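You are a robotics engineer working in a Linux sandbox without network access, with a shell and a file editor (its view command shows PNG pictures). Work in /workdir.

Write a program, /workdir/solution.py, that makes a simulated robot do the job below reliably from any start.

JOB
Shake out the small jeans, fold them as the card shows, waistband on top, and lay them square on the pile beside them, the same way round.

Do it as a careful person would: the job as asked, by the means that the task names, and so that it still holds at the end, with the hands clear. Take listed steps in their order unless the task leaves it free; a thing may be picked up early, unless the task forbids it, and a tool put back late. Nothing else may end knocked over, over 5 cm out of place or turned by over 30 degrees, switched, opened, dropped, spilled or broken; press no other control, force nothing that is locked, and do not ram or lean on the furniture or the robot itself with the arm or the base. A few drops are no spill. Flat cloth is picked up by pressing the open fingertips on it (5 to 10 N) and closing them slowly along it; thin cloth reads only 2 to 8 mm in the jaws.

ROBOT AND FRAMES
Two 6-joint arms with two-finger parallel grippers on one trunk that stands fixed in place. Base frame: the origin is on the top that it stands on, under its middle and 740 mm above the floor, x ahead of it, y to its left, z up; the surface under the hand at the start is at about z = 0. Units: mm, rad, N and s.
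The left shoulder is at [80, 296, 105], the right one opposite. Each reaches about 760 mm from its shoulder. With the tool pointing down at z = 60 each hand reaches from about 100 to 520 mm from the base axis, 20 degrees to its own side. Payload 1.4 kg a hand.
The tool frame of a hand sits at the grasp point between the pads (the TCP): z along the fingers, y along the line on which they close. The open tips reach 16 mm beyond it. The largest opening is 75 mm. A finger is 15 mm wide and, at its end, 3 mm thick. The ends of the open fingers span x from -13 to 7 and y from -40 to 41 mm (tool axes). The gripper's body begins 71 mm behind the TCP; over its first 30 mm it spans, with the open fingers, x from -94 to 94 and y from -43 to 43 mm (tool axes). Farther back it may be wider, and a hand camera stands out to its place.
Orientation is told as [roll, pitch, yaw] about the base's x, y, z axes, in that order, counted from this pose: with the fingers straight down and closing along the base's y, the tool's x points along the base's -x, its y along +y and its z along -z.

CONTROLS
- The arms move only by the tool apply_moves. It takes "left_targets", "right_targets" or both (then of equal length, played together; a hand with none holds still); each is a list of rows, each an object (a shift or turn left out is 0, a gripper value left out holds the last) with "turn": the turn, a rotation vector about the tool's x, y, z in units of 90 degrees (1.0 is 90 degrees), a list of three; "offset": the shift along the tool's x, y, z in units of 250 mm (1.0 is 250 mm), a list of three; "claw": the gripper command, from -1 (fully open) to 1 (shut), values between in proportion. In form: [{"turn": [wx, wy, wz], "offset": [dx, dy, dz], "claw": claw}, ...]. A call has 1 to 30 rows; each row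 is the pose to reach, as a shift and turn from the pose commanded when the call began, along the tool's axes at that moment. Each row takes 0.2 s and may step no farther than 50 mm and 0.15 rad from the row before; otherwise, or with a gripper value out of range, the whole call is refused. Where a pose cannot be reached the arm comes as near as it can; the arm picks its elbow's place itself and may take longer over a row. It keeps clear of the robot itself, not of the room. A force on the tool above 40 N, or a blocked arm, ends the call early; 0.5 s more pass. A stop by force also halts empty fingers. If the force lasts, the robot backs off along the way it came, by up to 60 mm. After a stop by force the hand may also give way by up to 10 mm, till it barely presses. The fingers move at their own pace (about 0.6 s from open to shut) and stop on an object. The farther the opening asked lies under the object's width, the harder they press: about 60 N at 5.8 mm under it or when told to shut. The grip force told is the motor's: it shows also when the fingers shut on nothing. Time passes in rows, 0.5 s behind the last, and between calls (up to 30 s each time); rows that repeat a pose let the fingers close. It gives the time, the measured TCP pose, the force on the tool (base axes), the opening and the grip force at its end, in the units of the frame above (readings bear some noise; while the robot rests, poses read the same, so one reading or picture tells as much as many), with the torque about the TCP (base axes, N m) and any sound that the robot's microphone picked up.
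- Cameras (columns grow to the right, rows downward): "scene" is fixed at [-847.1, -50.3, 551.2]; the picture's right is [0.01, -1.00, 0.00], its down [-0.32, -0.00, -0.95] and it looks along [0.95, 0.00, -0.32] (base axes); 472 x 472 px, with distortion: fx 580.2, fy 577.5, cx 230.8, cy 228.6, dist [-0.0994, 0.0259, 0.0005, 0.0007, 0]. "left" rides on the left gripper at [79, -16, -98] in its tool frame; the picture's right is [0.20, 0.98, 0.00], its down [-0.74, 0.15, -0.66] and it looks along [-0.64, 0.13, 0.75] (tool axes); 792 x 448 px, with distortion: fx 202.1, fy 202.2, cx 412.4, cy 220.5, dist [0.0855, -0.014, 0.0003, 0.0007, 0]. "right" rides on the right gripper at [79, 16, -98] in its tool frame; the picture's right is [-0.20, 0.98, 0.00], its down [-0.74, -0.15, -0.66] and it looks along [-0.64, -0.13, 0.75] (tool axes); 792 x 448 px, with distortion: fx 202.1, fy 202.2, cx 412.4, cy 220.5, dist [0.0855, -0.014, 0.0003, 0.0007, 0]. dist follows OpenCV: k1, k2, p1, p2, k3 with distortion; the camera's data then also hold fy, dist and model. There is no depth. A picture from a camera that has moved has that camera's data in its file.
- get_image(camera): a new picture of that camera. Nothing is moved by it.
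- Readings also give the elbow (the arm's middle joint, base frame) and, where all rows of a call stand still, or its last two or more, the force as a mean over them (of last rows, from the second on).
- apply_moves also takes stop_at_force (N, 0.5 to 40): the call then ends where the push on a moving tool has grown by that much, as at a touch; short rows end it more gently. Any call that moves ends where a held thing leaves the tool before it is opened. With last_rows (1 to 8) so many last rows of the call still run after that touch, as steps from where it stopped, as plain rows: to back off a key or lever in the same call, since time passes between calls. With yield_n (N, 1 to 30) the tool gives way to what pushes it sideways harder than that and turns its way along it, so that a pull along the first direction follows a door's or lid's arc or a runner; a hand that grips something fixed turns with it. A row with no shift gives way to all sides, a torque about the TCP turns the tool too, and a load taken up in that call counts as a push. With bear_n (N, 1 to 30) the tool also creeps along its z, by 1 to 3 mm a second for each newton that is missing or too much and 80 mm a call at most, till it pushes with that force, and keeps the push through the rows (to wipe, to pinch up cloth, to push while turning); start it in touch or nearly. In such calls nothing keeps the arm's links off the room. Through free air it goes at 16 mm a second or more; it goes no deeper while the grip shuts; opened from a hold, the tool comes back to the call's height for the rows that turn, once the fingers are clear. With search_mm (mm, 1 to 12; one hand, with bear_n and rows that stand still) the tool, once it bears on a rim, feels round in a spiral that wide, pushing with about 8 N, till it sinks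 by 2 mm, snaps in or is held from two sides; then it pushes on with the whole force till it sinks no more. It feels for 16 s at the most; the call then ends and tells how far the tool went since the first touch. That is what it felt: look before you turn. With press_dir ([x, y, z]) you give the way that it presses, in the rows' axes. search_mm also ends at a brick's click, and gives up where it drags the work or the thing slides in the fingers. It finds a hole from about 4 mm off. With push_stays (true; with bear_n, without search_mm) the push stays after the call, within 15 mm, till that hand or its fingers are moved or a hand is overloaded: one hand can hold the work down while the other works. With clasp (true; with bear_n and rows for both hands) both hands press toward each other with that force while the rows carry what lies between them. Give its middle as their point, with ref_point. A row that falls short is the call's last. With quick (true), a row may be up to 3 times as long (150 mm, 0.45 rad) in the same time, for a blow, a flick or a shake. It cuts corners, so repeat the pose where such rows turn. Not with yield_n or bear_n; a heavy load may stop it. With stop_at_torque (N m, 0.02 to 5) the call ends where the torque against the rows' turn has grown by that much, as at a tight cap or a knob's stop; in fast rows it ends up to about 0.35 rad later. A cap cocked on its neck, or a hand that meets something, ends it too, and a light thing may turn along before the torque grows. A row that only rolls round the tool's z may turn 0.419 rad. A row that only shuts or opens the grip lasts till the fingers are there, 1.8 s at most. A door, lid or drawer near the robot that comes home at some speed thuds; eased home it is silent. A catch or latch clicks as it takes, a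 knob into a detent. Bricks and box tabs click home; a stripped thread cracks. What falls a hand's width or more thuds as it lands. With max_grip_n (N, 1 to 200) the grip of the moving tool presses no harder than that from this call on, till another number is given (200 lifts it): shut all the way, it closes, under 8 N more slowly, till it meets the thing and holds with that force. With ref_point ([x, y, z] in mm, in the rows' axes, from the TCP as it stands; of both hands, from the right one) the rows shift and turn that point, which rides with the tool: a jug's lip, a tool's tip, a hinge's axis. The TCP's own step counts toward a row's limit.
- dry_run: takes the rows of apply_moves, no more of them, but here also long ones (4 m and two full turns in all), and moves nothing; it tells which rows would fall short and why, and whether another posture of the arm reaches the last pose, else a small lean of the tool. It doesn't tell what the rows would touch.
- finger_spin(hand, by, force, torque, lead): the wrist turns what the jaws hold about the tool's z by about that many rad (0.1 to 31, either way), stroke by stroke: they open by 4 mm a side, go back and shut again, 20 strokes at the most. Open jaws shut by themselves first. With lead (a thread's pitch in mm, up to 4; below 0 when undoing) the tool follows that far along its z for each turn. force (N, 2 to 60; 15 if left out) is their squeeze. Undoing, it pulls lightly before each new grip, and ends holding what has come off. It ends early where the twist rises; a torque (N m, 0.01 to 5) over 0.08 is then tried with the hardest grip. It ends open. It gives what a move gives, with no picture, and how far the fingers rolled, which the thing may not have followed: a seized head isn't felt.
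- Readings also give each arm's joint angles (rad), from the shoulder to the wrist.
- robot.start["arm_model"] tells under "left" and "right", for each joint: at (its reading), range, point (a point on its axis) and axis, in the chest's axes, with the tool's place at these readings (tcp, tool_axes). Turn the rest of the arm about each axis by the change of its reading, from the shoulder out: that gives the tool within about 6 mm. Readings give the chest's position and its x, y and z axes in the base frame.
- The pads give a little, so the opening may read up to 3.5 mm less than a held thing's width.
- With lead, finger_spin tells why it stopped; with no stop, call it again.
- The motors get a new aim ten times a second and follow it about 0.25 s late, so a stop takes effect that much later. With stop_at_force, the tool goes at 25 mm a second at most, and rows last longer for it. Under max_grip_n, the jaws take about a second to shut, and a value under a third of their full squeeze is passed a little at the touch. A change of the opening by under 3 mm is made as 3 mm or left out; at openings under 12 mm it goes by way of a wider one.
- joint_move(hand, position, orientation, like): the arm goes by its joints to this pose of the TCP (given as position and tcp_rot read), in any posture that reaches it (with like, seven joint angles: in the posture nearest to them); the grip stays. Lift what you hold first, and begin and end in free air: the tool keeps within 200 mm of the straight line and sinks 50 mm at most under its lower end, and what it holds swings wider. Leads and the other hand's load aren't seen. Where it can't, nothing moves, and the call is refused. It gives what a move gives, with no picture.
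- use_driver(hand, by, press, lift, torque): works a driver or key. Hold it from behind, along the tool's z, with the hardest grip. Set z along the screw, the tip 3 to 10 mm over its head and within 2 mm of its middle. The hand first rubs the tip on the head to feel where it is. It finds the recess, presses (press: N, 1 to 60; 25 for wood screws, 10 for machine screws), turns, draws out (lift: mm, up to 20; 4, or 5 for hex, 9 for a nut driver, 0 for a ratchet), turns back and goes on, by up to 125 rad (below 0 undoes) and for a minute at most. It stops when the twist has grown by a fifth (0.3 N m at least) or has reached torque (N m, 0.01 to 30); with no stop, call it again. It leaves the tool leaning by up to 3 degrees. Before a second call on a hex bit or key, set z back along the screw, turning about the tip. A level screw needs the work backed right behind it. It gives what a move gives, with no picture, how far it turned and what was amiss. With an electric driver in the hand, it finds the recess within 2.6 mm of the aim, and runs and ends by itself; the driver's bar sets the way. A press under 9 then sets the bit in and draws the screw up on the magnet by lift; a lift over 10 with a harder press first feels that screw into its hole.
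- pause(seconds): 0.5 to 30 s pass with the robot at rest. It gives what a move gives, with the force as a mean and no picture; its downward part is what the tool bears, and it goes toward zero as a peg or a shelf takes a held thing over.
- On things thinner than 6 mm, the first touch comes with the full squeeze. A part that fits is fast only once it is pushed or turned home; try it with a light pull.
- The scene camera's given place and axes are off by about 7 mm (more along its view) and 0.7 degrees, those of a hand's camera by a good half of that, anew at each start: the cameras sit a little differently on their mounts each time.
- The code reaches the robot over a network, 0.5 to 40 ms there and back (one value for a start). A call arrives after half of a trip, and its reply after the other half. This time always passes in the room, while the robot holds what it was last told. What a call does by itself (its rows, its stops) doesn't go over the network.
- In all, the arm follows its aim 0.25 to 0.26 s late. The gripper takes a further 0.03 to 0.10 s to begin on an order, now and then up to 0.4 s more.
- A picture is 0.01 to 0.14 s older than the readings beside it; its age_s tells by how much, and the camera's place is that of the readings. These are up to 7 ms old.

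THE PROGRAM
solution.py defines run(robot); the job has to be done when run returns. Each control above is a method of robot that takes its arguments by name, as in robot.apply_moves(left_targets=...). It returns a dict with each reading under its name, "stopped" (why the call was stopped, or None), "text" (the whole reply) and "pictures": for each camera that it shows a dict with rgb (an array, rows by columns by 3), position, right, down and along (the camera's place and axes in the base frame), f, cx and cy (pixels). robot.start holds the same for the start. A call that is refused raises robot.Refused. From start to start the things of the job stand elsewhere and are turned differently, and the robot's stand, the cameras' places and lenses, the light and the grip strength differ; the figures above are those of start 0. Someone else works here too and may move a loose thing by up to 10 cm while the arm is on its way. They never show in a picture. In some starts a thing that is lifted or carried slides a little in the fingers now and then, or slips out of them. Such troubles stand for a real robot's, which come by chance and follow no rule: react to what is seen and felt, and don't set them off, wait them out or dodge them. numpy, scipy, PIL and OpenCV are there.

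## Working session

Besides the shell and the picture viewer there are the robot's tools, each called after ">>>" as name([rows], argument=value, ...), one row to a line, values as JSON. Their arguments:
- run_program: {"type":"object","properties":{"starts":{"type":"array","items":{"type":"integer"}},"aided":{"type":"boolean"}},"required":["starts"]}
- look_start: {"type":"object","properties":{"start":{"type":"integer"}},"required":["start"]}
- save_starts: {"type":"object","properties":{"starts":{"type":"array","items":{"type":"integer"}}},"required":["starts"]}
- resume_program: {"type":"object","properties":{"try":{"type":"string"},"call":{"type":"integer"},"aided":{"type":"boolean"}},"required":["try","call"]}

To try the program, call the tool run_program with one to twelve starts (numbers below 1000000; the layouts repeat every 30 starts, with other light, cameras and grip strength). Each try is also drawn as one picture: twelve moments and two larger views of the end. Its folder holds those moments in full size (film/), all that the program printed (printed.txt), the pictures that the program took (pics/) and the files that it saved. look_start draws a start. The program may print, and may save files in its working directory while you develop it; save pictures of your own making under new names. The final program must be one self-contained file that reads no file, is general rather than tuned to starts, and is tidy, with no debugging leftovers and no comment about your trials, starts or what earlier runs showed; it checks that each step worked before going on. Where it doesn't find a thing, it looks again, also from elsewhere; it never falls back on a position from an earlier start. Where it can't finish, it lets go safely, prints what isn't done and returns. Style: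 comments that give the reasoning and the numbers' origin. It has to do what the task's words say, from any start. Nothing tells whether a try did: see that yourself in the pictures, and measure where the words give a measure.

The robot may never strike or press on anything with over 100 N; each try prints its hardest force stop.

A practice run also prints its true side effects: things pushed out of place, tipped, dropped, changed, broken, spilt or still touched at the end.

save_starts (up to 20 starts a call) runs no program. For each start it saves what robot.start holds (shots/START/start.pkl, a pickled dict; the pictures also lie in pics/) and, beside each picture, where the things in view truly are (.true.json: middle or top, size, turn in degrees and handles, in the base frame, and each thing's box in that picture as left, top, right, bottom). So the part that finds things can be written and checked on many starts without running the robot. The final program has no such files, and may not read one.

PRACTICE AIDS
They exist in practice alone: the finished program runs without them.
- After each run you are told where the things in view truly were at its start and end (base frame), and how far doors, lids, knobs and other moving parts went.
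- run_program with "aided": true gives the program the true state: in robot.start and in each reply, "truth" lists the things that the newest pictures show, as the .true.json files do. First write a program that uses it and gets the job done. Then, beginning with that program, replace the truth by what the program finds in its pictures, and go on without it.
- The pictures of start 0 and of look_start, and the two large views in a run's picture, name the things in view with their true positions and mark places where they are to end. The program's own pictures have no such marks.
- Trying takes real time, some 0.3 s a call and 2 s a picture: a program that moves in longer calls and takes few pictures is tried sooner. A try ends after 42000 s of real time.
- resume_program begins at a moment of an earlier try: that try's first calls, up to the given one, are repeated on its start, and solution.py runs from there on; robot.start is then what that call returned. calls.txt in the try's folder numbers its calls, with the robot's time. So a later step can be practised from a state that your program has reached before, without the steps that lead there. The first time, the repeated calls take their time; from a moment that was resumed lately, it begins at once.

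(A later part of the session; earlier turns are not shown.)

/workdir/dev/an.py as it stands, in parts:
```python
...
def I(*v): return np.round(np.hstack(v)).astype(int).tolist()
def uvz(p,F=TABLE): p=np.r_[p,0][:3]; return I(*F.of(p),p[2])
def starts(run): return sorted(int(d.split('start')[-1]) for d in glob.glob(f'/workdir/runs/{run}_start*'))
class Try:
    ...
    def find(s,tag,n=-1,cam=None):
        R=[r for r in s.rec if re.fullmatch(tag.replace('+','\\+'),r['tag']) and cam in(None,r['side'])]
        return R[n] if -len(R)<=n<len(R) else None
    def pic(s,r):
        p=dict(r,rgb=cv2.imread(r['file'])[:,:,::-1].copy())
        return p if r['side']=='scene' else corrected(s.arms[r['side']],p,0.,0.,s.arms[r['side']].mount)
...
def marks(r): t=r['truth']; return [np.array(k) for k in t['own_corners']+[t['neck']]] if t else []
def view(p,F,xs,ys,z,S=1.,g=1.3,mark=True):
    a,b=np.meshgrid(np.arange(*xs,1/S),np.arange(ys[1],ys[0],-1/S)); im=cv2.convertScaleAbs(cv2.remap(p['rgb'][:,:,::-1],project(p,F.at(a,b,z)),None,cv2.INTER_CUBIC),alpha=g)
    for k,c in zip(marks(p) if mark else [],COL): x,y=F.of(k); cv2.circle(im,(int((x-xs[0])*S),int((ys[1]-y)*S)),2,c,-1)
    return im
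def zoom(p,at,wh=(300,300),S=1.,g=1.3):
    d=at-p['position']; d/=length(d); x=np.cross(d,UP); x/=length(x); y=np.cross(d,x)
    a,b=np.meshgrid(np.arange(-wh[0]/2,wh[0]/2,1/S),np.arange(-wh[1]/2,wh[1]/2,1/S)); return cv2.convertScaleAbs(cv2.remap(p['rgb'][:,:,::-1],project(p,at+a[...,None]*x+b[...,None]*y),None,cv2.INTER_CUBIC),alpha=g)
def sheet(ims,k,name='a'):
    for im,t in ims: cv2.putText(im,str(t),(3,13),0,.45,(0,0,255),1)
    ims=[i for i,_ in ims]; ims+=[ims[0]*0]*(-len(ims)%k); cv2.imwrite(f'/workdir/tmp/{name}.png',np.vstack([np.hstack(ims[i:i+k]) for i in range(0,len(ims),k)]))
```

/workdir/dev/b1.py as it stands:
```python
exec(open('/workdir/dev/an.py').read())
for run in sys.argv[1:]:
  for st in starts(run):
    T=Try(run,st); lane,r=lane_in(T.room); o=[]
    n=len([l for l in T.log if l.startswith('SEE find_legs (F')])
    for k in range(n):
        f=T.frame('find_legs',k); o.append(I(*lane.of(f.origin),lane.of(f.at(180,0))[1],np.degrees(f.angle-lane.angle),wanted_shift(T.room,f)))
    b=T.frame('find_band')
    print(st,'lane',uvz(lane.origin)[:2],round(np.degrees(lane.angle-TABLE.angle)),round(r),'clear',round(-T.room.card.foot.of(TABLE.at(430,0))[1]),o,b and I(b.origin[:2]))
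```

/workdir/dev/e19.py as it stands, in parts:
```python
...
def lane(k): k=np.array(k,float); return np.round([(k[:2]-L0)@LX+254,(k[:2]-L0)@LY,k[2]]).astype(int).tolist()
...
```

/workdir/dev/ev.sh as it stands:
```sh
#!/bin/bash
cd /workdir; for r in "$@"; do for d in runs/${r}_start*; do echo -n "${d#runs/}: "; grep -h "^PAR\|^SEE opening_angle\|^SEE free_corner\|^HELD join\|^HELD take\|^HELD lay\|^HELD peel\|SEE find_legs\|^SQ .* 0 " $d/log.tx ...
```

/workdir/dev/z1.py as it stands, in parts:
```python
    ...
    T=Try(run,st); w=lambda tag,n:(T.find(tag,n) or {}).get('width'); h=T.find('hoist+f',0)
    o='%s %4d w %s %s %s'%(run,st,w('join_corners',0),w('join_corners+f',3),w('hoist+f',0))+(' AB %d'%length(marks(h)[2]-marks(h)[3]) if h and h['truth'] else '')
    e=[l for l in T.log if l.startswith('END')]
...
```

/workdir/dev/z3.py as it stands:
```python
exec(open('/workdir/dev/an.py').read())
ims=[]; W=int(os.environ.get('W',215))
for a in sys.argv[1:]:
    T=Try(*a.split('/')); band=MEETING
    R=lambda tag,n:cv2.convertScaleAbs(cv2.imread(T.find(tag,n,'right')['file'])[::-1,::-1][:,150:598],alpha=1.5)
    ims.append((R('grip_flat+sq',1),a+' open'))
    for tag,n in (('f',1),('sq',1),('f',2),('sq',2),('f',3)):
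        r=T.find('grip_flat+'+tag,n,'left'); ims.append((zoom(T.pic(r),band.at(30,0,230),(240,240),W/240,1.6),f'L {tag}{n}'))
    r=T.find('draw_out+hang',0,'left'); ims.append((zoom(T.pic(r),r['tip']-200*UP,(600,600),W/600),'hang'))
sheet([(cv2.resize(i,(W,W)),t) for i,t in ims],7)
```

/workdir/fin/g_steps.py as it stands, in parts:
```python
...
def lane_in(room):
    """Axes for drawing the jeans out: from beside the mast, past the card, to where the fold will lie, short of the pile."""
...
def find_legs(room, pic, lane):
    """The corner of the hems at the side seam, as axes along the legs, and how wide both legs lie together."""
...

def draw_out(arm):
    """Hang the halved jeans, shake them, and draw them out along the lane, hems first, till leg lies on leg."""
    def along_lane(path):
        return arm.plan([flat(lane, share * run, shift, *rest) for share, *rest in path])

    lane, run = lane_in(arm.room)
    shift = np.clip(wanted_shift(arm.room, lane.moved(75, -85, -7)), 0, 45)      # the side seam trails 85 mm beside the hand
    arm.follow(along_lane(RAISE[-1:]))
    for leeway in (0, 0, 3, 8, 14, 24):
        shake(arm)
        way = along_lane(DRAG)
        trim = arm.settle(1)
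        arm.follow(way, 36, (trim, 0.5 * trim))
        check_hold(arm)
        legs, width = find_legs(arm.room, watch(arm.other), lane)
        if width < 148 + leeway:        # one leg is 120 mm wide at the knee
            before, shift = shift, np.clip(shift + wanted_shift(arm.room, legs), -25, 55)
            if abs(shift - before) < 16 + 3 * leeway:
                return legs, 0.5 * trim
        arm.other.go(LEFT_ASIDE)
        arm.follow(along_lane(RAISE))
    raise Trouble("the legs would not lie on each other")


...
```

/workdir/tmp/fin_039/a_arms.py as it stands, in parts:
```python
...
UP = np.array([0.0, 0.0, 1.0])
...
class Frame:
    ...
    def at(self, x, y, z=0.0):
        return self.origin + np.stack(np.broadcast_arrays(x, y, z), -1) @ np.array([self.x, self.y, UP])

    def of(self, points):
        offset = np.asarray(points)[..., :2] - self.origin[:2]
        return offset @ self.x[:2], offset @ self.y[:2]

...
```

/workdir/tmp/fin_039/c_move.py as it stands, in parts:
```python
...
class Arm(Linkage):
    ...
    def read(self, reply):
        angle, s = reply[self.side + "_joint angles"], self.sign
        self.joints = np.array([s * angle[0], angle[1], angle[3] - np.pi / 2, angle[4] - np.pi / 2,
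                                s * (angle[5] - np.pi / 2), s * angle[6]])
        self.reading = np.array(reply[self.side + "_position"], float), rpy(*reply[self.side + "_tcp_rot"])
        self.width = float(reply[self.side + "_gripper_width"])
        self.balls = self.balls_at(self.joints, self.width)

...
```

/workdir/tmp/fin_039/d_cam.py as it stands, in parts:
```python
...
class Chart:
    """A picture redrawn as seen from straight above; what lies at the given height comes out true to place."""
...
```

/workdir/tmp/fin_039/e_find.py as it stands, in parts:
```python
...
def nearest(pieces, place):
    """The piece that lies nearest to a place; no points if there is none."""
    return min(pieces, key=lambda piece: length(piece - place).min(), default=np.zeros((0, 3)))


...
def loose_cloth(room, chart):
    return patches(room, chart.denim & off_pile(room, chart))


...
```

>>> run_program(starts=[61,126,188,250,316,85,34,97,159,223,287,358], aided=true)

```text
start 61: the program ran to its end; ended at 231 s after 152 calls; force stops 0; side effects: none; picture: runs/040_start61/film.png
truly, at the start (base frame, mm): small jeans middle [201.0, -115.0, 19.0], its own corners (two of the hem, then the upper outer ends) [[120.0, -395.0, 10.0], [284.0, -168.0, 5.0], [272.0, -169.0, 8.0], [204.0, -72.0, 2.0]], the middle of its top edge [290.0, -75.0, 3.0], 39% lying open; folded small jeans middle [494.0, -481.0, 64.0], turned -45.0 degrees; folded small jeans middle [484.0, -484.0, 39.0], turned -44.0 degrees; folded small jeans middle [495.0, -481.0, 13.0], turned -46.0 degrees; jeans folding card middle [471.0, 2.0, 133.0], turned -45.0 degrees
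truly, at the end (base frame, mm): small jeans middle [502.0, -480.0, 93.0], its own corners (two of the hem, then the upper outer ends) [[447.0, -483.0, 78.0], [443.0, -493.0, 79.0], [557.0, -380.0, 120.0], [550.0, -386.0, 102.0]], the middle of its top edge [633.0, -453.0, 90.0], 23% lying open; folded small jeans middle [494.0, -481.0, 64.0], turned -45.0 degrees; folded small jeans middle [484.0, -484.0, 39.0], turned -44.0 degrees; folded small jeans middle [495.0, -481.0, 13.0], turned -46.0 degrees; jeans folding card middle [471.0, 2.0, 133.0], turned -45.0 degrees

start 126: the program ran to its end; ended at 233 s after 153 calls; force stops 0; side effects: none; picture: runs/040_start126/film.png
truly, at the start (base frame, mm): small jeans middle [215.0, -147.0, 19.0], its own corners (two of the hem, then the upper outer ends) [[260.0, -434.0, 10.0], [313.0, -160.0, 5.0], [302.0, -166.0, 8.0], [200.0, -107.0, 2.0]], the middle of its top edge [279.0, -73.0, 3.0], 39% lying open; folded small jeans middle [494.0, -481.0, 64.0], turned -45.0 degrees; folded small jeans middle [484.0, -484.0, 39.0], turned -44.0 degrees; folded small jeans middle [495.0, -481.0, 13.0], turned -46.0 degrees; jeans folding card middle [449.0, 6.0, 133.0], turned -49.0 degrees
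truly, at the end (base frame, mm): small jeans middle [493.0, -482.0, 93.0], its own corners (two of the hem, then the upper outer ends) [[441.0, -454.0, 85.0], [441.0, -469.0, 85.0], [543.0, -381.0, 119.0], [534.0, -398.0, 104.0]], the middle of its top edge [613.0, -455.0, 94.0], 22% lying open; folded small jeans middle [494.0, -481.0, 64.0], turned -45.0 degrees; folded small jeans middle [484.0, -484.0, 39.0], turned -44.0 degrees; folded small jeans middle [495.0, -481.0, 13.0], turned -46.0 degrees; jeans folding card middle [449.0, 6.0, 133.0], turned -49.0 degrees

start 188: the program ran to its end; ended at 215 s after 141 calls; force stops 0; side effects: none; picture: runs/040_start188/film.png
truly, at the start (base frame, mm): small jeans middle [217.0, -124.0, 19.0], its own corners (two of the hem, then the upper outer ends) [[230.0, -415.0, 10.0], [313.0, -148.0, 5.0], [301.0, -153.0, 8.0], [206.0, -82.0, 2.0]], the middle of its top edge [288.0, -58.0, 3.0], 39% lying open; folded small jeans middle [529.0, -516.0, 64.0], turned -45.0 degrees; folded small jeans middle [520.0, -519.0, 39.0], turned -44.0 degrees; jeans folding card middle [588.0, -82.0, 133.0], turned -44.0 degrees; folded small jeans middle [531.0, -516.0, 13.0], turned -46.0 degrees
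truly, at the end (base frame, mm): small jeans middle [540.0, -521.0, 92.0], its own corners (two of the hem, then the upper outer ends) [[489.0, -494.0, 78.0], [485.0, -513.0, 79.0], [585.0, -422.0, 116.0], [564.0, -426.0, 107.0]], the middle of its top edge [662.0, -481.0, 80.0], 24% lying open; folded small jeans middle [529.0, -516.0, 64.0], turned -45.0 degrees; folded small jeans middle [520.0, -519.0, 39.0], turned -44.0 degrees; folded small jeans middle [531.0, -516.0, 13.0], turned -46.0 degrees

start 250: the program ran to its end; ended at 227 s after 153 calls; force stops 0; side effects: none; picture: runs/040_start250/film.png
truly, at the start (base frame, mm): small jeans middle [197.0, -152.0, 19.0], its own corners (two of the hem, then the upper outer ends) [[236.0, -440.0, 10.0], [295.0, -167.0, 5.0], [284.0, -173.0, 8.0], [183.0, -111.0, 2.0]], the middle of its top edge [263.0, -80.0, 3.0], 39% lying open; folded small jeans middle [494.0, -481.0, 64.0], turned -45.0 degrees; folded small jeans middle [484.0, -484.0, 39.0], turned -44.0 degrees; folded small jeans middle [495.0, -481.0, 13.0], turned -46.0 degrees; jeans folding card middle [477.0, 41.0, 133.0], turned -43.0 degrees
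truly, at the end (base frame, mm): small jeans middle [508.0, -469.0, 92.0], its own corners (two of the hem, then the upper outer ends) [[437.0, -464.0, 78.0], [447.0, -464.0, 84.0], [561.0, -380.0, 112.0], [549.0, -377.0, 102.0]], the middle of its top edge [635.0, -447.0, 92.0], 23% lying open; folded small jeans middle [494.0, -481.0, 64.0], turned -45.0 degrees; folded small jeans middle [484.0, -484.0, 39.0], turned -44.0 degrees; folded small jeans middle [495.0, -481.0, 13.0], turned -46.0 degrees; jeans folding card middle [477.0, 41.0, 133.0], turned -43.0 degrees

start 316: the program ran to its end; ended at 218 s after 145 calls; force stops 0; side effects: none; picture: runs/040_start316/film.png
truly, at the start (base frame, mm): small jeans middle [243.0, -119.0, 19.0], its own corners (two of the hem, then the upper outer ends) [[185.0, -404.0, 10.0], [330.0, -165.0, 5.0], [318.0, -167.0, 8.0], [243.0, -76.0, 2.0]], the middle of its top edge [329.0, -72.0, 3.0], 40% lying open; folded small jeans middle [494.0, -481.0, 64.0], turned -45.0 degrees; folded small jeans middle [484.0, -484.0, 39.0], turned -44.0 degrees; folded small jeans middle [495.0, -481.0, 13.0], turned -46.0 degrees; jeans folding card middle [549.0, -51.0, 133.0], turned -50.0 degrees
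truly, at the end (base frame, mm): small jeans middle [505.0, -470.0, 92.0], its own corners (two of the hem, then the upper outer ends) [[476.0, -454.0, 79.0], [482.0, -440.0, 82.0], [559.0, -374.0, 112.0], [553.0, -390.0, 100.0]], the middle of its top edge [629.0, -447.0, 94.0], 24% lying open; folded small jeans middle [494.0, -481.0, 64.0], turned -45.0 degrees; folded small jeans middle [484.0, -484.0, 39.0], turned -44.0 degrees; folded small jeans middle [495.0, -481.0, 13.0], turned -46.0 degrees
the jeans stick out from the pile by 16 mm

start 85: the program ran to its end; ended at 213 s after 143 calls; force stops 0; side effects: none; picture: runs/040_start85/film.png
truly, at the start (base frame, mm): small jeans middle [253.0, -143.0, 19.0], its own corners (two of the hem, then the upper outer ends) [[298.0, -430.0, 10.0], [351.0, -156.0, 5.0], [341.0, -162.0, 8.0], [239.0, -102.0, 2.0]], the middle of its top edge [317.0, -69.0, 3.0], 39% lying open; folded small jeans middle [494.0, -481.0, 64.0], turned -45.0 degrees; folded small jeans middle [484.0, -484.0, 39.0], turned -44.0 degrees; folded small jeans middle [495.0, -481.0, 13.0], turned -46.0 degrees; jeans folding card middle [540.0, -47.0, 133.0], turned -50.0 degrees
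truly, at the end (base frame, mm): small jeans middle [506.0, -477.0, 92.0], its own corners (two of the hem, then the upper outer ends) [[437.0, -476.0, 85.0], [435.0, -489.0, 79.0], [547.0, -379.0, 110.0], [538.0, -381.0, 101.0]], the middle of its top edge [630.0, -442.0, 89.0], 23% lying open; folded small jeans middle [494.0, -481.0, 64.0], turned -45.0 degrees; folded small jeans middle [484.0, -484.0, 39.0], turned -44.0 degrees; folded small jeans middle [495.0, -481.0, 13.0], turned -46.0 degrees

start 34: the program ran to its end; ended at 219 s after 142 calls; force stops 0; side effects: none; picture: runs/040_start34/film.png
truly, at the start (base frame, mm): small jeans middle [185.0, -111.0, 19.0], its own corners (two of the hem, then the upper outer ends) [[148.0, -400.0, 10.0], [275.0, -151.0, 5.0], [263.0, -154.0, 8.0], [182.0, -68.0, 2.0]], the middle of its top edge [267.0, -58.0, 3.0], 39% lying open; folded small jeans middle [494.0, -481.0, 64.0], turned -45.0 degrees; folded small jeans middle [484.0, -484.0, 39.0], turned -44.0 degrees; folded small jeans middle [495.0, -481.0, 13.0], turned -46.0 degrees; jeans folding card middle [473.0, 5.0, 133.0], turned -41.0 degrees
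truly, at the end (base frame, mm): small jeans middle [506.0, -479.0, 92.0], its own corners (two of the hem, then the upper outer ends) [[431.0, -488.0, 78.0], [446.0, -489.0, 83.0], [564.0, -379.0, 113.0], [542.0, -380.0, 99.0]], the middle of its top edge [639.0, -443.0, 81.0], 23% lying open; folded small jeans middle [494.0, -481.0, 64.0], turned -45.0 degrees; folded small jeans middle [484.0, -484.0, 39.0], turned -44.0 degrees; folded small jeans middle [495.0, -481.0, 13.0], turned -46.0 degrees; jeans folding card middle [473.0, 5.0, 133.0], turned -41.0 degrees

start 97: the program ran to its end; ended at 228 s after 153 calls; force stops 0; side effects: none; picture: runs/040_start97/film.png
truly, at the start (base frame, mm): small jeans middle [212.0, -90.0, 19.0], its own corners (two of the hem, then the upper outer ends) [[151.0, -375.0, 10.0], [299.0, -137.0, 5.0], [287.0, -139.0, 8.0], [212.0, -47.0, 2.0]], the middle of its top edge [298.0, -44.0, 3.0], 39% lying open; folded small jeans middle [494.0, -481.0, 64.0], turned -45.0 degrees; jeans folding card middle [551.0, -126.0, 133.0], turned -46.0 degrees; folded small jeans middle [484.0, -484.0, 39.0], turned -44.0 degrees; folded small jeans middle [495.0, -481.0, 13.0], turned -46.0 degrees
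truly, at the end (base frame, mm): small jeans middle [492.0, -475.0, 92.0], its own corners (two of the hem, then the upper outer ends) [[424.0, -471.0, 79.0], [421.0, -471.0, 81.0], [549.0, -380.0, 113.0], [544.0, -385.0, 101.0]], the middle of its top edge [627.0, -456.0, 89.0], 23% lying open; folded small jeans middle [494.0, -481.0, 64.0], turned -45.0 degrees; folded small jeans middle [484.0, -484.0, 39.0], turned -44.0 degrees; folded small jeans middle [495.0, -481.0, 13.0], turned -46.0 degrees

start 159: the program ran to its end; ended at 246 s after 159 calls; force stops 0; side effects: none; picture: runs/040_start159/film.png
truly, at the start (base frame, mm): small jeans middle [249.0, -150.0, 19.0], its own corners (two of the hem, then the upper outer ends) [[153.0, -425.0, 10.0], [329.0, -208.0, 5.0], [317.0, -208.0, 8.0], [255.0, -108.0, 2.0]], the middle of its top edge [340.0, -115.0, 3.0], 39% lying open; folded small jeans middle [494.0, -481.0, 64.0], turned -45.0 degrees; folded small jeans middle [484.0, -484.0, 39.0], turned -44.0 degrees; folded small jeans middle [495.0, -481.0, 13.0], turned -46.0 degrees; jeans folding card middle [442.0, 65.0, 133.0], turned -44.0 degrees
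truly, at the end (base frame, mm): small jeans middle [505.0, -477.0, 94.0], its own corners (two of the hem, then the upper outer ends) [[541.0, -516.0, 79.0], [476.0, -483.0, 80.0], [560.0, -376.0, 116.0], [527.0, -382.0, 109.0]], the middle of its top edge [628.0, -443.0, 81.0], 22% lying open; folded small jeans middle [494.0, -481.0, 64.0], turned -45.0 degrees; folded small jeans middle [484.0, -484.0, 39.0], turned -44.0 degrees; folded small jeans middle [495.0, -481.0, 13.0], turned -46.0 degrees; jeans folding card middle [442.0, 65.0, 133.0], turned -44.0 degrees

start 223: the program ran to its end; ended at 220 s after 145 calls; force stops 0; side effects: none; picture: runs/040_start223/film.png
truly, at the start (base frame, mm): small jeans middle [258.0, -160.0, 19.0], its own corners (two of the hem, then the upper outer ends) [[134.0, -423.0, 10.0], [331.0, -225.0, 5.0], [319.0, -225.0, 8.0], [268.0, -118.0, 2.0]], the middle of its top edge [352.0, -135.0, 3.0], 39% lying open; folded small jeans middle [494.0, -481.0, 64.0], turned -45.0 degrees; folded small jeans middle [484.0, -484.0, 39.0], turned -44.0 degrees; folded small jeans middle [495.0, -481.0, 13.0], turned -46.0 degrees; jeans folding card middle [489.0, -9.0, 133.0], turned -38.0 degrees
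truly, at the end (base frame, mm): small jeans middle [505.0, -475.0, 92.0], its own corners (two of the hem, then the upper outer ends) [[464.0, -524.0, 79.0], [470.0, -530.0, 81.0], [562.0, -370.0, 106.0], [565.0, -382.0, 96.0]], the middle of its top edge [637.0, -447.0, 96.0], 23% lying open; folded small jeans middle [494.0, -481.0, 64.0], turned -45.0 degrees; folded small jeans middle [484.0, -484.0, 39.0], turned -44.0 degrees; folded small jeans middle [495.0, -481.0, 13.0], turned -46.0 degrees; jeans folding card middle [489.0, -9.0, 133.0], turned -38.0 degrees

start 287: the program ran to its end; ended at 240 s after 156 calls; force stops 0; side effects: none; picture: runs/040_start287/film.png
truly, at the start (base frame, mm): small jeans middle [213.0, -70.0, 19.0], its own corners (two of the hem, then the upper outer ends) [[182.0, -359.0, 10.0], [305.0, -108.0, 5.0], [293.0, -111.0, 8.0], [209.0, -27.0, 2.0]], the middle of its top edge [294.0, -16.0, 3.0], 39% lying open; folded small jeans middle [494.0, -481.0, 64.0], turned -45.0 degrees; folded small jeans middle [484.0, -484.0, 39.0], turned -44.0 degrees; folded small jeans middle [495.0, -481.0, 13.0], turned -46.0 degrees; jeans folding card middle [514.0, -49.0, 133.0], turned -52.0 degrees
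truly, at the end (base frame, mm): small jeans middle [498.0, -481.0, 91.0], its own corners (two of the hem, then the upper outer ends) [[432.0, -469.0, 79.0], [504.0, -495.0, 88.0], [564.0, -393.0, 118.0], [533.0, -374.0, 102.0]], the middle of its top edge [617.0, -457.0, 110.0], 25% lying open; folded small jeans middle [494.0, -481.0, 64.0], turned -45.0 degrees; folded small jeans middle [484.0, -484.0, 39.0], turned -44.0 degrees; folded small jeans middle [495.0, -481.0, 13.0], turned -46.0 degrees; jeans folding card middle [514.0, -49.0, 133.0], turned -52.0 degrees

start 358: the program ran to its end; ended at 237 s after 155 calls; force stops 0; side effects: none; picture: runs/040_start358/film.png
truly, at the start (base frame, mm): small jeans middle [241.0, -109.0, 19.0], its own corners (two of the hem, then the upper outer ends) [[214.0, -399.0, 10.0], [333.0, -146.0, 5.0], [321.0, -149.0, 8.0], [236.0, -67.0, 2.0]], the middle of its top edge [321.0, -54.0, 3.0], 39% lying open; folded small jeans middle [494.0, -481.0, 64.0], turned -45.0 degrees; folded small jeans middle [484.0, -484.0, 39.0], turned -44.0 degrees; jeans folding card middle [412.0, 51.0, 133.0], turned -36.0 degrees; folded small jeans middle [495.0, -481.0, 13.0], turned -46.0 degrees
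truly, at the end (base frame, mm): small jeans middle [497.0, -475.0, 92.0], its own corners (two of the hem, then the upper outer ends) [[451.0, -472.0, 79.0], [445.0, -470.0, 85.0], [541.0, -380.0, 107.0], [531.0, -389.0, 100.0]], the middle of its top edge [627.0, -443.0, 91.0], 23% lying open; folded small jeans middle [494.0, -481.0, 64.0], turned -45.0 degrees; folded small jeans middle [484.0, -484.0, 39.0], turned -44.0 degrees; folded small jeans middle [495.0, -481.0, 13.0], turned -46.0 degrees; jeans folding card middle [412.0, 51.0, 133.0], turned -36.0 degrees
```

```bash
cd /workdir; cp -r fin tmp/fin_040; python3 dev/a8.py 040; python3 dev/b1.py 040; cat dev/z2.py; dev/ev.sh 040; python3 dev/z2.py 040
```

```text
  st | fold state: foldmid bandmid len | lean pinch hang | hang: com-tip y | end: foldmid bandmid  wfold wband xfold xband edgeF edgeB | com x y z | hemA x y hemB x y
  34 |     0    0  230 |    40   41 |    -4 |   -10   -3  173  153 -106  120   -4    8 |    10   -7   92 |   -49   40  -40   28
  61 |     7    5  225 |    39   45 |    -4 |    -7  -10  150  136 -117  114    1    3 |     6   -5   93 |   -35   32  -45   28
  85 |     3    3  225 |    39   45 |    -8 |   -23    3  151  146 -110  118    5    4 |    11   -6   92 |   -37   44  -47   36
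  97 |     1    1  227 |    38   41 |     2 |     8    0  158  153 -120  110   -2    1 |     3    6   92 |   -42   57  -45   59
 126 |     3    2  223 |    39   45 |    -3 |    -8    1  153  133 -128  104    4    2 |    -1    0   93 |   -18   57  -29   46
 159 |     6   -2  241 |    39   41 |     1 |   -13    1  148  146 -127  116    3    5 |    11   -5   94 |     8  -58  -14   11
 188 |     0   -2  232 |    38   51 |   -14 |   -22   -9  168  127 -123  119    4    1 |     4  -11   92 |   -13   44  -29   33
 223 |     2    2  229 |    38   42 |    -3 |     4   -7  146  151 -112  112    2    9 |    12   -4   92 |   -52   -9  -52  -18
 250 |     2   -1  227 |    39   45 |     0 |   -12   -3  143  144 -114  127    2   -2 |    18   -1   92 |   -28   52  -21   45
 287 |    -3  -11  231 |    38   39 |    -6 |    20   -8  169  144 -126  106   -9  -11 |     3   -3   91 |   -35   52   -3  -17
 316 |     3   -5  238 |    39   46 |    -2 |    10   -7  148  141 -126  126   -1   -7 |    16    0   92 |     6   32   21   37
 358 |    11    9  231 |    40   40 |     0 |    -9   11  137  156 -122  115    8    4 |     6    2   92 |   -24   37  -27   42
34 lane [26, 150] 0 496 clear 243 [[66, -72, -100, -9, 11]] [289, -114]
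61 lane [26, 150] -1 498 clear 235 [[64, -86, -109, -7, 25], [76, -52, -75, -7, 0]] [318, -110]
85 lane [26, 150] 0 496 clear 250 [[77, -78, -100, -7, 3]] [302, -115]
97 lane [26, 146] -6 507 clear 204 [[78, -83, -98, -5, 24], [96, -59, -74, -5, 0]] [305, -135]
126 lane [26, 150] -4 505 clear 218 [[77, -22, -41, -6, -26], [69, -51, -69, -6, 0]] [299, -104]
159 lane [26, 150] 0 496 clear 262 [[63, -71, -105, -11, 17], [75, -98, -89, 3, 7]] [292, -95]
188 lane [26, 150] 0 515 clear 257 [[75, -82, -101, -6, 6]] [298, -115]
223 lane [26, 150] 0 496 clear 255 [[101, -112, -125, -4, 6]] [303, -158]
250 lane [26, 150] 0 496 clear 267 [[68, -89, -126, -12, 30], [63, -52, -89, -12, 3]] [307, -120]
287 lane [26, 150] -2 501 clear 228 [[95, -61, -73, -4, 0], [109, -47, -60, -4, 0]] [320, -124]
316 lane [26, 150] 0 496 clear 260 [[110, -53, -81, -9, 0]] [327, -127]
358 lane [26, 150] 0 496 clear 249 [[60, -83, -105, -7, 23], [65, -68, -81, -4, 0]] [299, -81]
# z2.py RUN [starts]: fold state + end state sheets
exec(open('/workdir/dev/an.py').read())
run=sys.argv[1]; ims=[]; S=float(os.environ.get('S',.62))
for st in sys.argv[2:] or starts(run):
    T=Try(run,st); r=T.find('lay_on_pile.look_at_jeans',0); e=T.find('(after_run|inspect.*)',-1,'right')
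    if r is None: continue
    a=view(T.pic(r),T.frame('find_legs'),(-25,445),(-65,215),20,S)
    b=view(T.pic(e or r),T.pile.moved(0,0,180),(-165,165),(-140,140),102,S); cv2.rectangle(b,I(47*S,55*S),I(283*S,225*S),(0,255,255),1)
    ims.append((np.hstack([a,b]),st))
sheet(ims,3)
040_start126: p 6.1 T 3.1 a 99.7  [445, 44] J 5.9 L 5.2 R 5.2 legs (F[101, 122]@-10 111) legs (F[91, 94]@-10 110) P 12.6 
040_start159: p 5.4 T 4.3 a 107  [453, 32] J 6.5 L 5.8 R 6.1 legs (F[89, 79]@-11 124) legs (F[101, 52]@3 135) P 10.1 
040_start188: p 5.3 T 3.9 a 108  [502, 39] J 5.3 L 7.1 R 4.6 legs (F[101, 68]@-6 124) P 10.8 
040_start223: p 5.1 T 3.1 a 87  [484, 43] J 8.2 L 6.2 R 4.7 legs (F[127, 38]@-4 120) P 10.1 
040_start250: p 4.9 T 3.8 a 97.4  [473, 52] J 6.4 L 5.8 R 5.5 legs (F[94, 61]@-12 136) legs (F[89, 98]@-12 133) P 11.6 
040_start287: p 7.7 T 2.9 a 101  [450, 37] J 6.0 L 6.2 R 8.2 legs (F[119, 86]@-6 155) legs (F[133, 99]@-6 146) P 11.8 
040_start316: p 5.3 T 4.9 a 98  [494, 39] J 6.8 L 5.7 R 4.9 legs (F[136, 97]@-9 116) P 11.0 
040_start34: p 7.1 T 3.1 a 100  [449, 28] J 7.1 L 7.4 R 6.8 legs (F[92, 78]@-9 124) P 12.1 
040_start358: p 8.6 T 4.0 a 104  [449, 38] J 7.0 L 6.4 R 4.4 legs (F[86, 67]@-7 113) legs (F[91, 82]@-4 119) P 10.0 
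040_start61: p 4.8 T 3.0 a 98.8  [459, 30] J 5.3 L 5.7 R 6.1 legs (F[89, 63]@-8 122) legs (F[101, 97]@-8 116) P 10.3 
040_start85: p 5.2 T 3.1 a 88.2  [478, 32] J 6.2 L 6.0 R 5.2 legs (F[103, 72]@-7 129) P 11.2 
040_start97: p 5.1 T 3.0 a 111  [444, 29] J 8.5 L 5.8 R 5.3 legs (F[95, 55]@-11 114) legs (F[115, 77]@-11 115) P 11.0 
```

View /workdir/tmp/a.png

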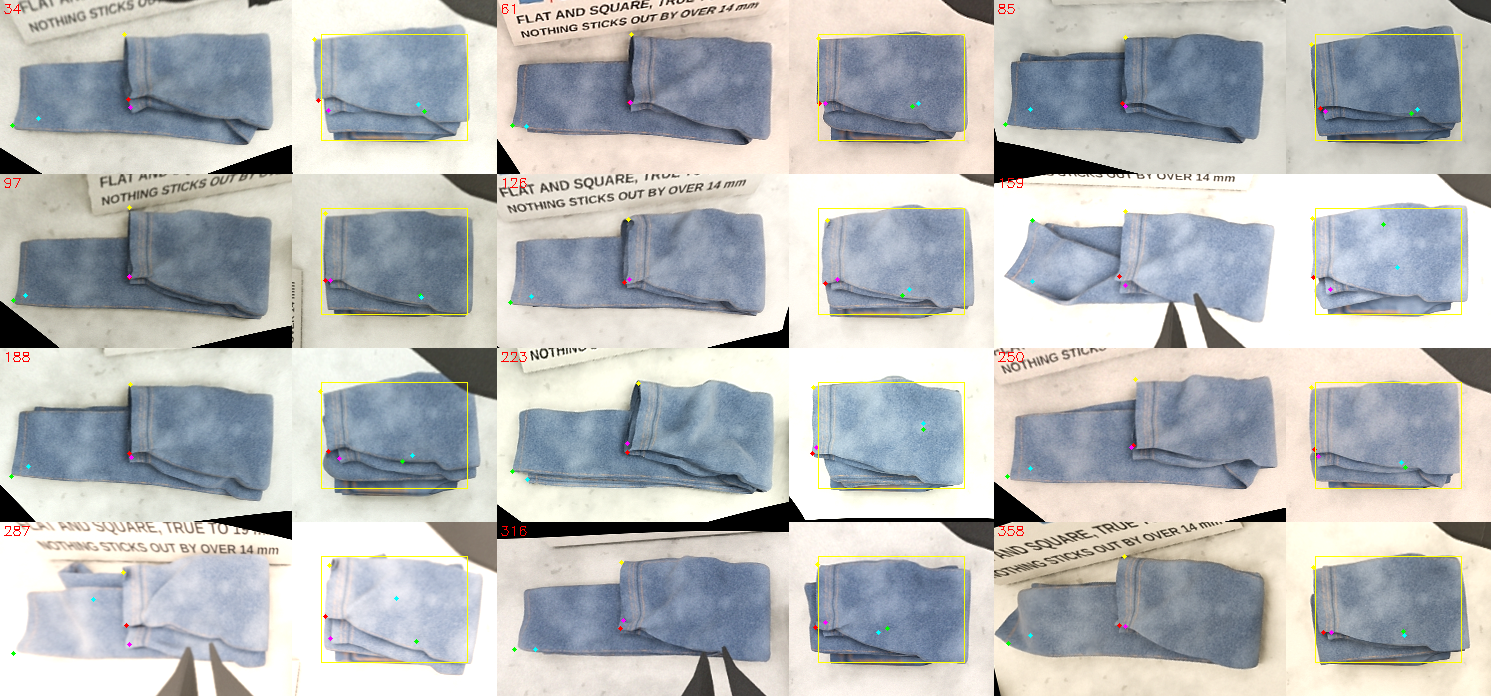

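```bash
cd /workdir && cat > dev/b2.py <<'E'
# b2.py RUNS: legs after each drag (left camera), with measures
exec(open('/workdir/dev/an.py').read())
ims=[]
for run in sys.argv[1:]:
  for st in starts(run):
    T=Try(run,st); lane=lane_in(T.room)[0]
    for n in range(6):
        r=T.find('draw_out',n,'left')
        if r is None: continue
        p=T.pic(r); legs,w=find_legs(T.room,p,lane)[:2]
        pts=nearest(loose_cloth(T.room,Chart(p,6.)),lane.at(200,-45)); x,y=legs.of(pts)
        ms=[15,30,50,80,110,140,170,200,230,260]
        lo=[y[abs(x-m)<3].min(initial=99) for m in ms]; hi=[y[abs(x-m)<3].max(initial=0) for m in ms]
        print(run,'%3d'%st,n,'w %3.0f'%w,'lo',''.join('%4d'%k for k in lo),' hi',''.join('%4d'%k for k in hi),'A',I(*legs.of(marks(r)[0])),'B',I(*legs.of(marks(r)[1])))
        ims.append((view(p,legs,(-25,345),(-35,175),6,.68),'%s/%d.%d'%(run[1:],st,n)))
sheet(ims,6)
E
python3 dev/b2.py 039 040; python3 - <<'E'
exec(open('/workdir/dev/an.py').read())
T=Try('040',61); print(T.rec[30]['truth'])
for st in (61,97,188):
    T=Try('040',st); k=[k for k in T.rec[30]['truth'] if 'open' in k or 'cov' in k or 'flat' in k][0]
    print(st,[(r['tag'][:9],r['truth'][k]) for r in T.rec if r['truth'] and r['truth'][k]>0.42])
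E
```

```text
039  32 0 w 124 lo   10  -1  -5  -2   0   1   0   0   0  -2  hi  113 114 114 115 115 115 120 124 130 133 A [1, 14] B [33, -2]
039  83 0 w 137 lo    2   1   0   0   0   0   0   0   0   0  hi  107 129 128 128 129 136 138 139 142 143 A [-1, 13] B [26, 40]
039  83 1 w 139 lo    1   1   0   0   0   0   0   0   0   0  hi  101 109 120 129 133 138 139 141 144 145 A [0, 12] B [17, 40]
039 105 0 w 140 lo   17  15  13   9  -4  -5  -3   0   1   5  hi  123 124 126 128 131 133 135 138 140 142 A [1, 20] B [74, 56]
039 105 1 w 140 lo   19  16  15   9  -5  -4  -3   0   1   5  hi  123 124 126 129 130 134 136 138 140 143 A [1, 22] B [73, 56]
039 105 2 w 140 lo   21  19  16   9  -5  -5  -3   0   1   5  hi  125 127 127 130 132 134 136 137 140 142 A [1, 24] B [71, 55]
039 105 3 w 140 lo   18  17  14  10  -5  -6  -3   0   2   5  hi  123 124 126 127 131 133 136 137 141 142 A [1, 22] B [72, 59]
039 105 4 w 141 lo   22  20  18   7  -5  -5  -3   0   1   5  hi  126 128 129 131 133 135 137 139 141 143 A [1, 26] B [70, 58]
039 105 5 w 142 lo   25  22  19   9  -6  -6  -2   0   1   6  hi  128 129 131 132 135 135 137 139 141 142 A [0, 30] B [69, 59]
039 153 0 w 119 lo   10   8   5   0  -1   0   0   0   0   0  hi  114 112 109 110 113 115 119 120 122 124 A [1, 8] B [101, 83]
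039 153 1 w 117 lo   10   8   5   1   0   0   0   0   0   0  hi  114 112 109 110 112 114 118 119 121 125 A [1, 7] B [103, 82]
039 174 0 w 125 lo    7   4   2  -1   0   0   0   0   0   0  hi  109 111 110 112 116 120 124 126 132 134 A [3, 12] B [101, 63]
039 174 1 w 118 lo    9   6   2   0   0   0   0   0  -2   0  hi  112 111 110 111 114 116 119 120 123 125 A [2, 11] B [98, 65]
039 210 0 w 125 lo   18  14   9   1  -1  -1   0   0   0  -1  hi  125 123 122 121 122 123 125 123 123 123 A [0, 27] B [97, 48]
039 210 1 w 120 lo   12  10   5   1  -2   0   0   0   0   0  hi  118 117 116 115 115 117 120 120 121 123 A [-1, 19] B [92, 54]
039 229 0 w 126 lo    3   1   0  -2   0   1   1   0   0   0  hi  107 116 114 114 118 124 126 128 130 130 A [1, 10] B [32, 23]
039 229 1 w 127 lo    3   1   0  -1   0   0   0   0  -1  -1  hi  113 116 115 115 121 125 127 130 130 132 A [1, 8] B [19, 22]
039 261 0 w 135 lo    8   3   0  -3   0   1   1   0   0  -2  hi  119 116 117 122 131 133 135 136 138 140 A [-1, 16] B [53, 35]
039 261 1 w 135 lo    4   3   0  -1   1   1   0   0   0  -1  hi  114 113 116 124 132 135 135 134 135 135 A [-1, 13] B [61, 41]
039 282 0 w 116 lo    7   5   2   0   0   0   0   0  -1   0  hi  112 112 111 111 113 113 116 117 117 119 A [-1, 11] B [40, 9]
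039 341 0 w 117 lo    4   0  -1  -1   0   1   0   0   0   0  hi  109 111 111 112 114 115 118 118 120 124 A [2, 9] B [28, 5]
039 341 1 w 116 lo    3   2   0   0   0   0   0   0   0   0  hi  107 110 109 111 113 115 117 118 120 123 A [1, 8] B [22, 7]
039 352 0 w 121 lo    6   3   0   0   0   0   0   0   0   0  hi  108 118 120 117 117 121 121 116 116 119 A [2, 15] B [26, 43]
039 352 1 w 120 lo    4   3   0   0   0   0   0  -1   0   0  hi  108 119 116 112 116 120 121 117 117 118 A [1, 15] B [22, 35]
040  34 0 w 124 lo    6   3   0  -1   0   2   0   0  -1  -1  hi  109 112 109 112 115 120 122 125 130 133 A [-3, 11] B [39, 23]
040  61 0 w 122 lo   17   9   3   1   0   0  -1   0   0   0  hi  122 122 121 119 119 122 122 122 122 123 A [2, 24] B [39, 15]
040  61 1 w 115 lo    4   2   0  -2   0   0   0   0   0  -2  hi  109 110 111 111 113 114 116 117 119 121 A [2, 12] B [25, 11]
040  85 0 w 129 lo    3   1   0  -1   0   0   0   0  -1   0  hi  120 124 120 118 127 129 128 132 135 137 A [-1, 9] B [36, 36]
040  97 0 w 114 lo    3   0  -1  -1   1   0   0   0   0   0  hi  106 108 108 110 111 113 114 115 116 117 A [-2, 12] B [17, 11]
040  97 1 w 115 lo    2   1   0   0   0   0   0  -1   0   0  hi  106 107 105 109 111 112 114 115 117 119 A [-2, 10] B [17, 18]
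040 126 0 w 111 lo    7   4   0  -2   0   3   0  -1  -1  -2  hi  106 108 108 108 109 109 111 111 112 113 A [-2, 9] B [43, 21]
040 126 1 w 111 lo    7   3   0   0   1   1   0   0  -1   0  hi  108 108 107 109 109 109 111 111 114 115 A [-2, 10] B [31, 17]
040 159 0 w 124 lo   19  14  10   0   0   3  -1  -3  -1   4  hi  118 118 114 114 111 113 121 127 133 139 A [5, 119] B [60, 3]
040 159 1 w 135 lo   34  27  16   0  -2   1   0   0   0   0  hi  108 130 137 131 125 129 128 126 124 122 A [37, 139] B [38, 40]
040 188 0 w 124 lo    3   0  -1   0   0   1   0   0   0  -1  hi  105 117 115 116 117 122 123 125 128 131 A [-1, 2] B [25, 19]
040 223 0 w 120 lo   15   4   0   0   0   0   0   0   0   0  hi  121 120 118 118 118 119 117 117 118 116 A [0, 16] B [25, 3]
040 250 0 w 136 lo    2   0  -2   0   1   1   0   0   0   0  hi  105 116 117 116 122 130 135 137 141 144 A [-2, 5] B [33, 26]
040 250 1 w 133 lo    3   2  -1  -1   1   0   0   0   0   0  hi  107 113 113 114 120 129 133 136 140 145 A [-3, 8] B [34, 20]
040 287 0 w 155 lo    7   3   2   0   0   0  -1   0   0   0  hi  105 105 103 160 135 142 146 148 153 152 A [-5, 4] B [113, 94]
040 287 1 w 146 lo    6   2   0   1   0   0   0   0   0   0  hi  103 105 103 141 138 129 134 136 139 140 A [-4, 3] B [125, 91]
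040 316 0 w 116 lo    4   1   0   0   0   1   0   0   0   0  hi  109 109 108 111 112 113 115 118 119 119 A [3, 10] B [38, 9]
040 358 0 w 114 lo   12   6   2   0   0   0   0   0   0  -1  hi  103 114 113 108 109 111 112 114 117 121 A [1, 24] B [51, 38]
040 358 1 w 119 lo   12   5   0  -1   1   1   0   0   0  -2  hi  104 117 114 114 118 120 115 114 115 117 A [0, 19] B [35, 33]
{'name': 'small jeans', 'centre': [238.0, -149.0, 18.0], 'corners': [[100.0, 59.0, 28.0], [287.0, -354.0, 34.0], [369.0, -302.0, 59.0], [167.0, 108.0, 4.0]], 'top_z': 71.0, 'own_corners': [[83.0, -70.0, 8.0], [156.0, 99.0, 2.0], [364.0, -299.0, 58.0], [363.0, -300.0, 47.0]], 'lies_open': 0.37, 'neck': [291.0, -350.0, 41.0]}
61 [('peel+f', 0.47), ('peel+free', 0.52), ('take_corn', 0.52), ('take_corn', 0.52), ('take_corn', 0.52)]
97 [('peel+f', 0.49), ('peel+free', 0.53), ('take_corn', 0.53), ('take_corn', 0.53), ('take_corn', 0.52)]
188 [('peel+f', 0.47), ('peel+free', 0.49), ('take_corn', 0.49), ('take_corn', 0.49), ('take_corn', 0.49)]
```

View /workdir/tmp/a.png

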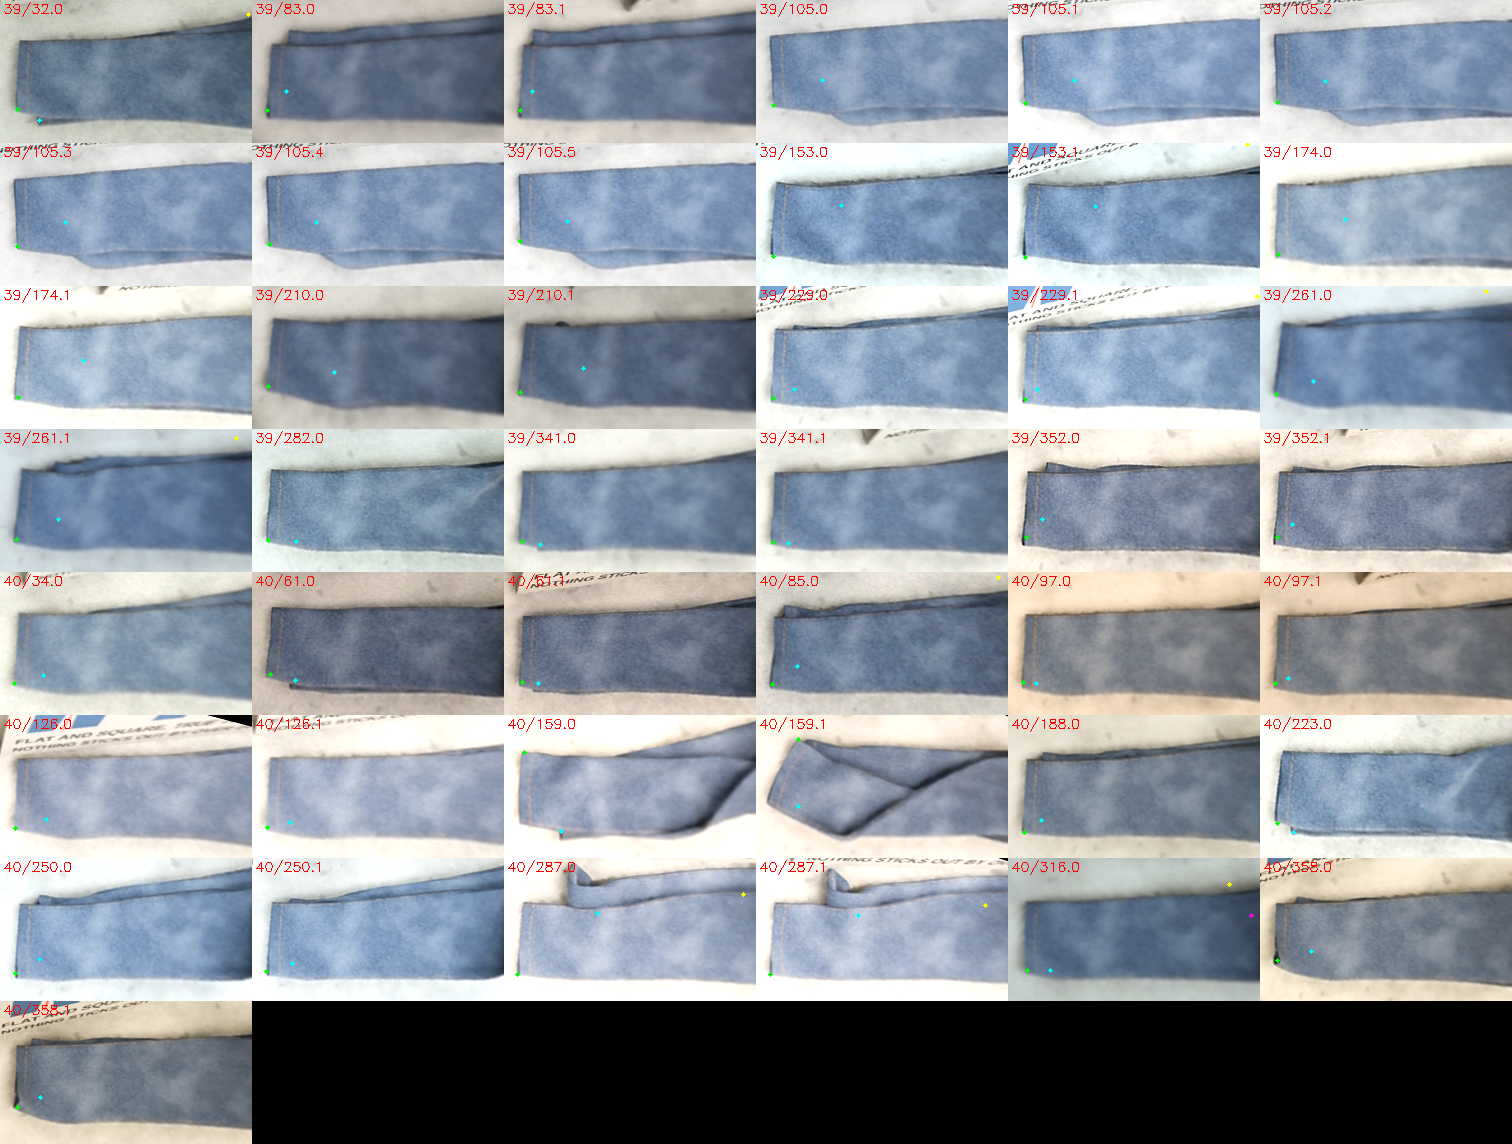

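```bash
cd /workdir && cat > dev/b3.py <<'E'
# b3.py RUN/start...: the hang through the steps
exec(open('/workdir/dev/an.py').read())
ims=[]
for a in sys.argv[1:]:
    T=Try(*a.split('/'))
    for tag,n,cam in (('spread.shake+hang',-1,'scene'),('spread',-1,'left'),('join_corners+f',-1,'left'),('grip_flat+f',0,'left'),('draw_out.shake+hang',0,'scene'),('draw_out.shake+hang',0,'left')):
        r=T.find(tag,n,cam) or T.find(tag.replace('.shake',''),n,cam)
        if r is None or not r['truth']: ims.append((np.zeros((400,260,3),np.uint8),tag)); continue
        c=np.array(r['truth']['centre']); hang='hang' in tag
        ims.append((zoom(T.pic(r),c-50*UP*hang,(455,700),1/1.75) if hang else zoom(T.pic(r),c,(520,800),.5),a+' '+tag[:12]))
        print(a,tag,[uvz(k) for k in marks(r)])
ims=[(cv2.resize(i,(260,400)),t) for i,t in ims]
sheet(ims,6)
E
python3 dev/b3.py 040/159 040/287 040/97; cp tmp/a.png tmp/b.png; python3 dev/z3.py 040/159 040/287 040/97
```

```text
040/159 spread.shake+hang [[120, -12, 6], [28, 184, 51], [110, 93, 646], [161, 80, 461], [132, 91, 557]]
040/159 spread [[107, -6, 8], [47, 178, 2], [453, -170, 40], [462, 38, 10], [454, -76, 21]]
040/159 join_corners+f [[107, -6, 8], [47, 178, 2], [485, 58, 62], [482, 62, 53], [482, -20, 27]]
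040/159 grip_flat+f [[33, 227, 5], [83, 136, 1], [132, 118, 310], [133, 115, 303], [115, 193, 245]]
040/159 draw_out.shake+hang [[86, 192, 61], [84, 122, 58], [-25, 113, 661], [-25, 117, 648], [-47, 211, 622]]
040/159 draw_out.shake+hang [[83, 191, 61], [82, 122, 58], [-25, 113, 661], [-25, 117, 648], [-47, 210, 621]]
040/287 spread.shake+hang [[138, 2, 5], [34, 132, 48], [105, 98, 649], [139, 74, 454], [134, 88, 550]]
040/287 spread [[126, 4, 9], [42, 148, 13], [451, -165, 37], [461, 41, 10], [456, -73, 19]]
040/287 join_corners+f [[126, 4, 9], [42, 148, 13], [467, 46, 52], [479, 48, 65], [462, -41, 40]]
040/287 grip_flat+f [[86, 149, 2], [61, 180, 9], [121, 117, 305], [136, 111, 319], [115, 191, 260]]
040/287 draw_out.shake+hang [[63, 152, 57], [82, 167, 89], [-22, 125, 660], [-29, 104, 658], [-49, 185, 612]]
040/287 draw_out.shake+hang [[62, 151, 57], [84, 168, 89], [-22, 125, 660], [-29, 104, 658], [-49, 185, 612]]
040/97 spread.shake+hang [[140, 1, 6], [26, 152, 47], [107, 93, 643], [148, 90, 457], [127, 98, 554]]
040/97 spread [[127, 4, 8], [39, 175, 2], [452, -168, 39], [447, 41, 13], [448, -71, 22]]
040/97 join_corners+f [[127, 4, 8], [39, 175, 2], [455, 47, 58], [460, 49, 52], [447, -38, 38]]
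040/97 grip_flat+f [[34, 171, 1], [90, 93, 1], [121, 122, 311], [112, 121, 309], [100, 194, 230]]
040/97 draw_out.shake+hang [[40, 122, 65], [76, 127, 66], [-33, 137, 669], [-39, 155, 655], [-42, 231, 625]]
040/97 draw_out.shake+hang [[40, 122, 65], [76, 127, 66], [-33, 137, 669], [-39, 155, 655], [-42, 229, 623]]Traceback (most recent call last):
  File "/workdir/dev/z3.py", line 8, in <module>
    r=T.find('grip_flat+'+tag,n,'left'); ims.append((zoom(T.pic(r),band.at(30,0,230),(240,240),W/240,1.6),f'L {tag}{n}'))
                                                          ~~~~~^^^
  File "<string>", line 23, in pic
TypeError: 'NoneType' object is not subscriptable
```

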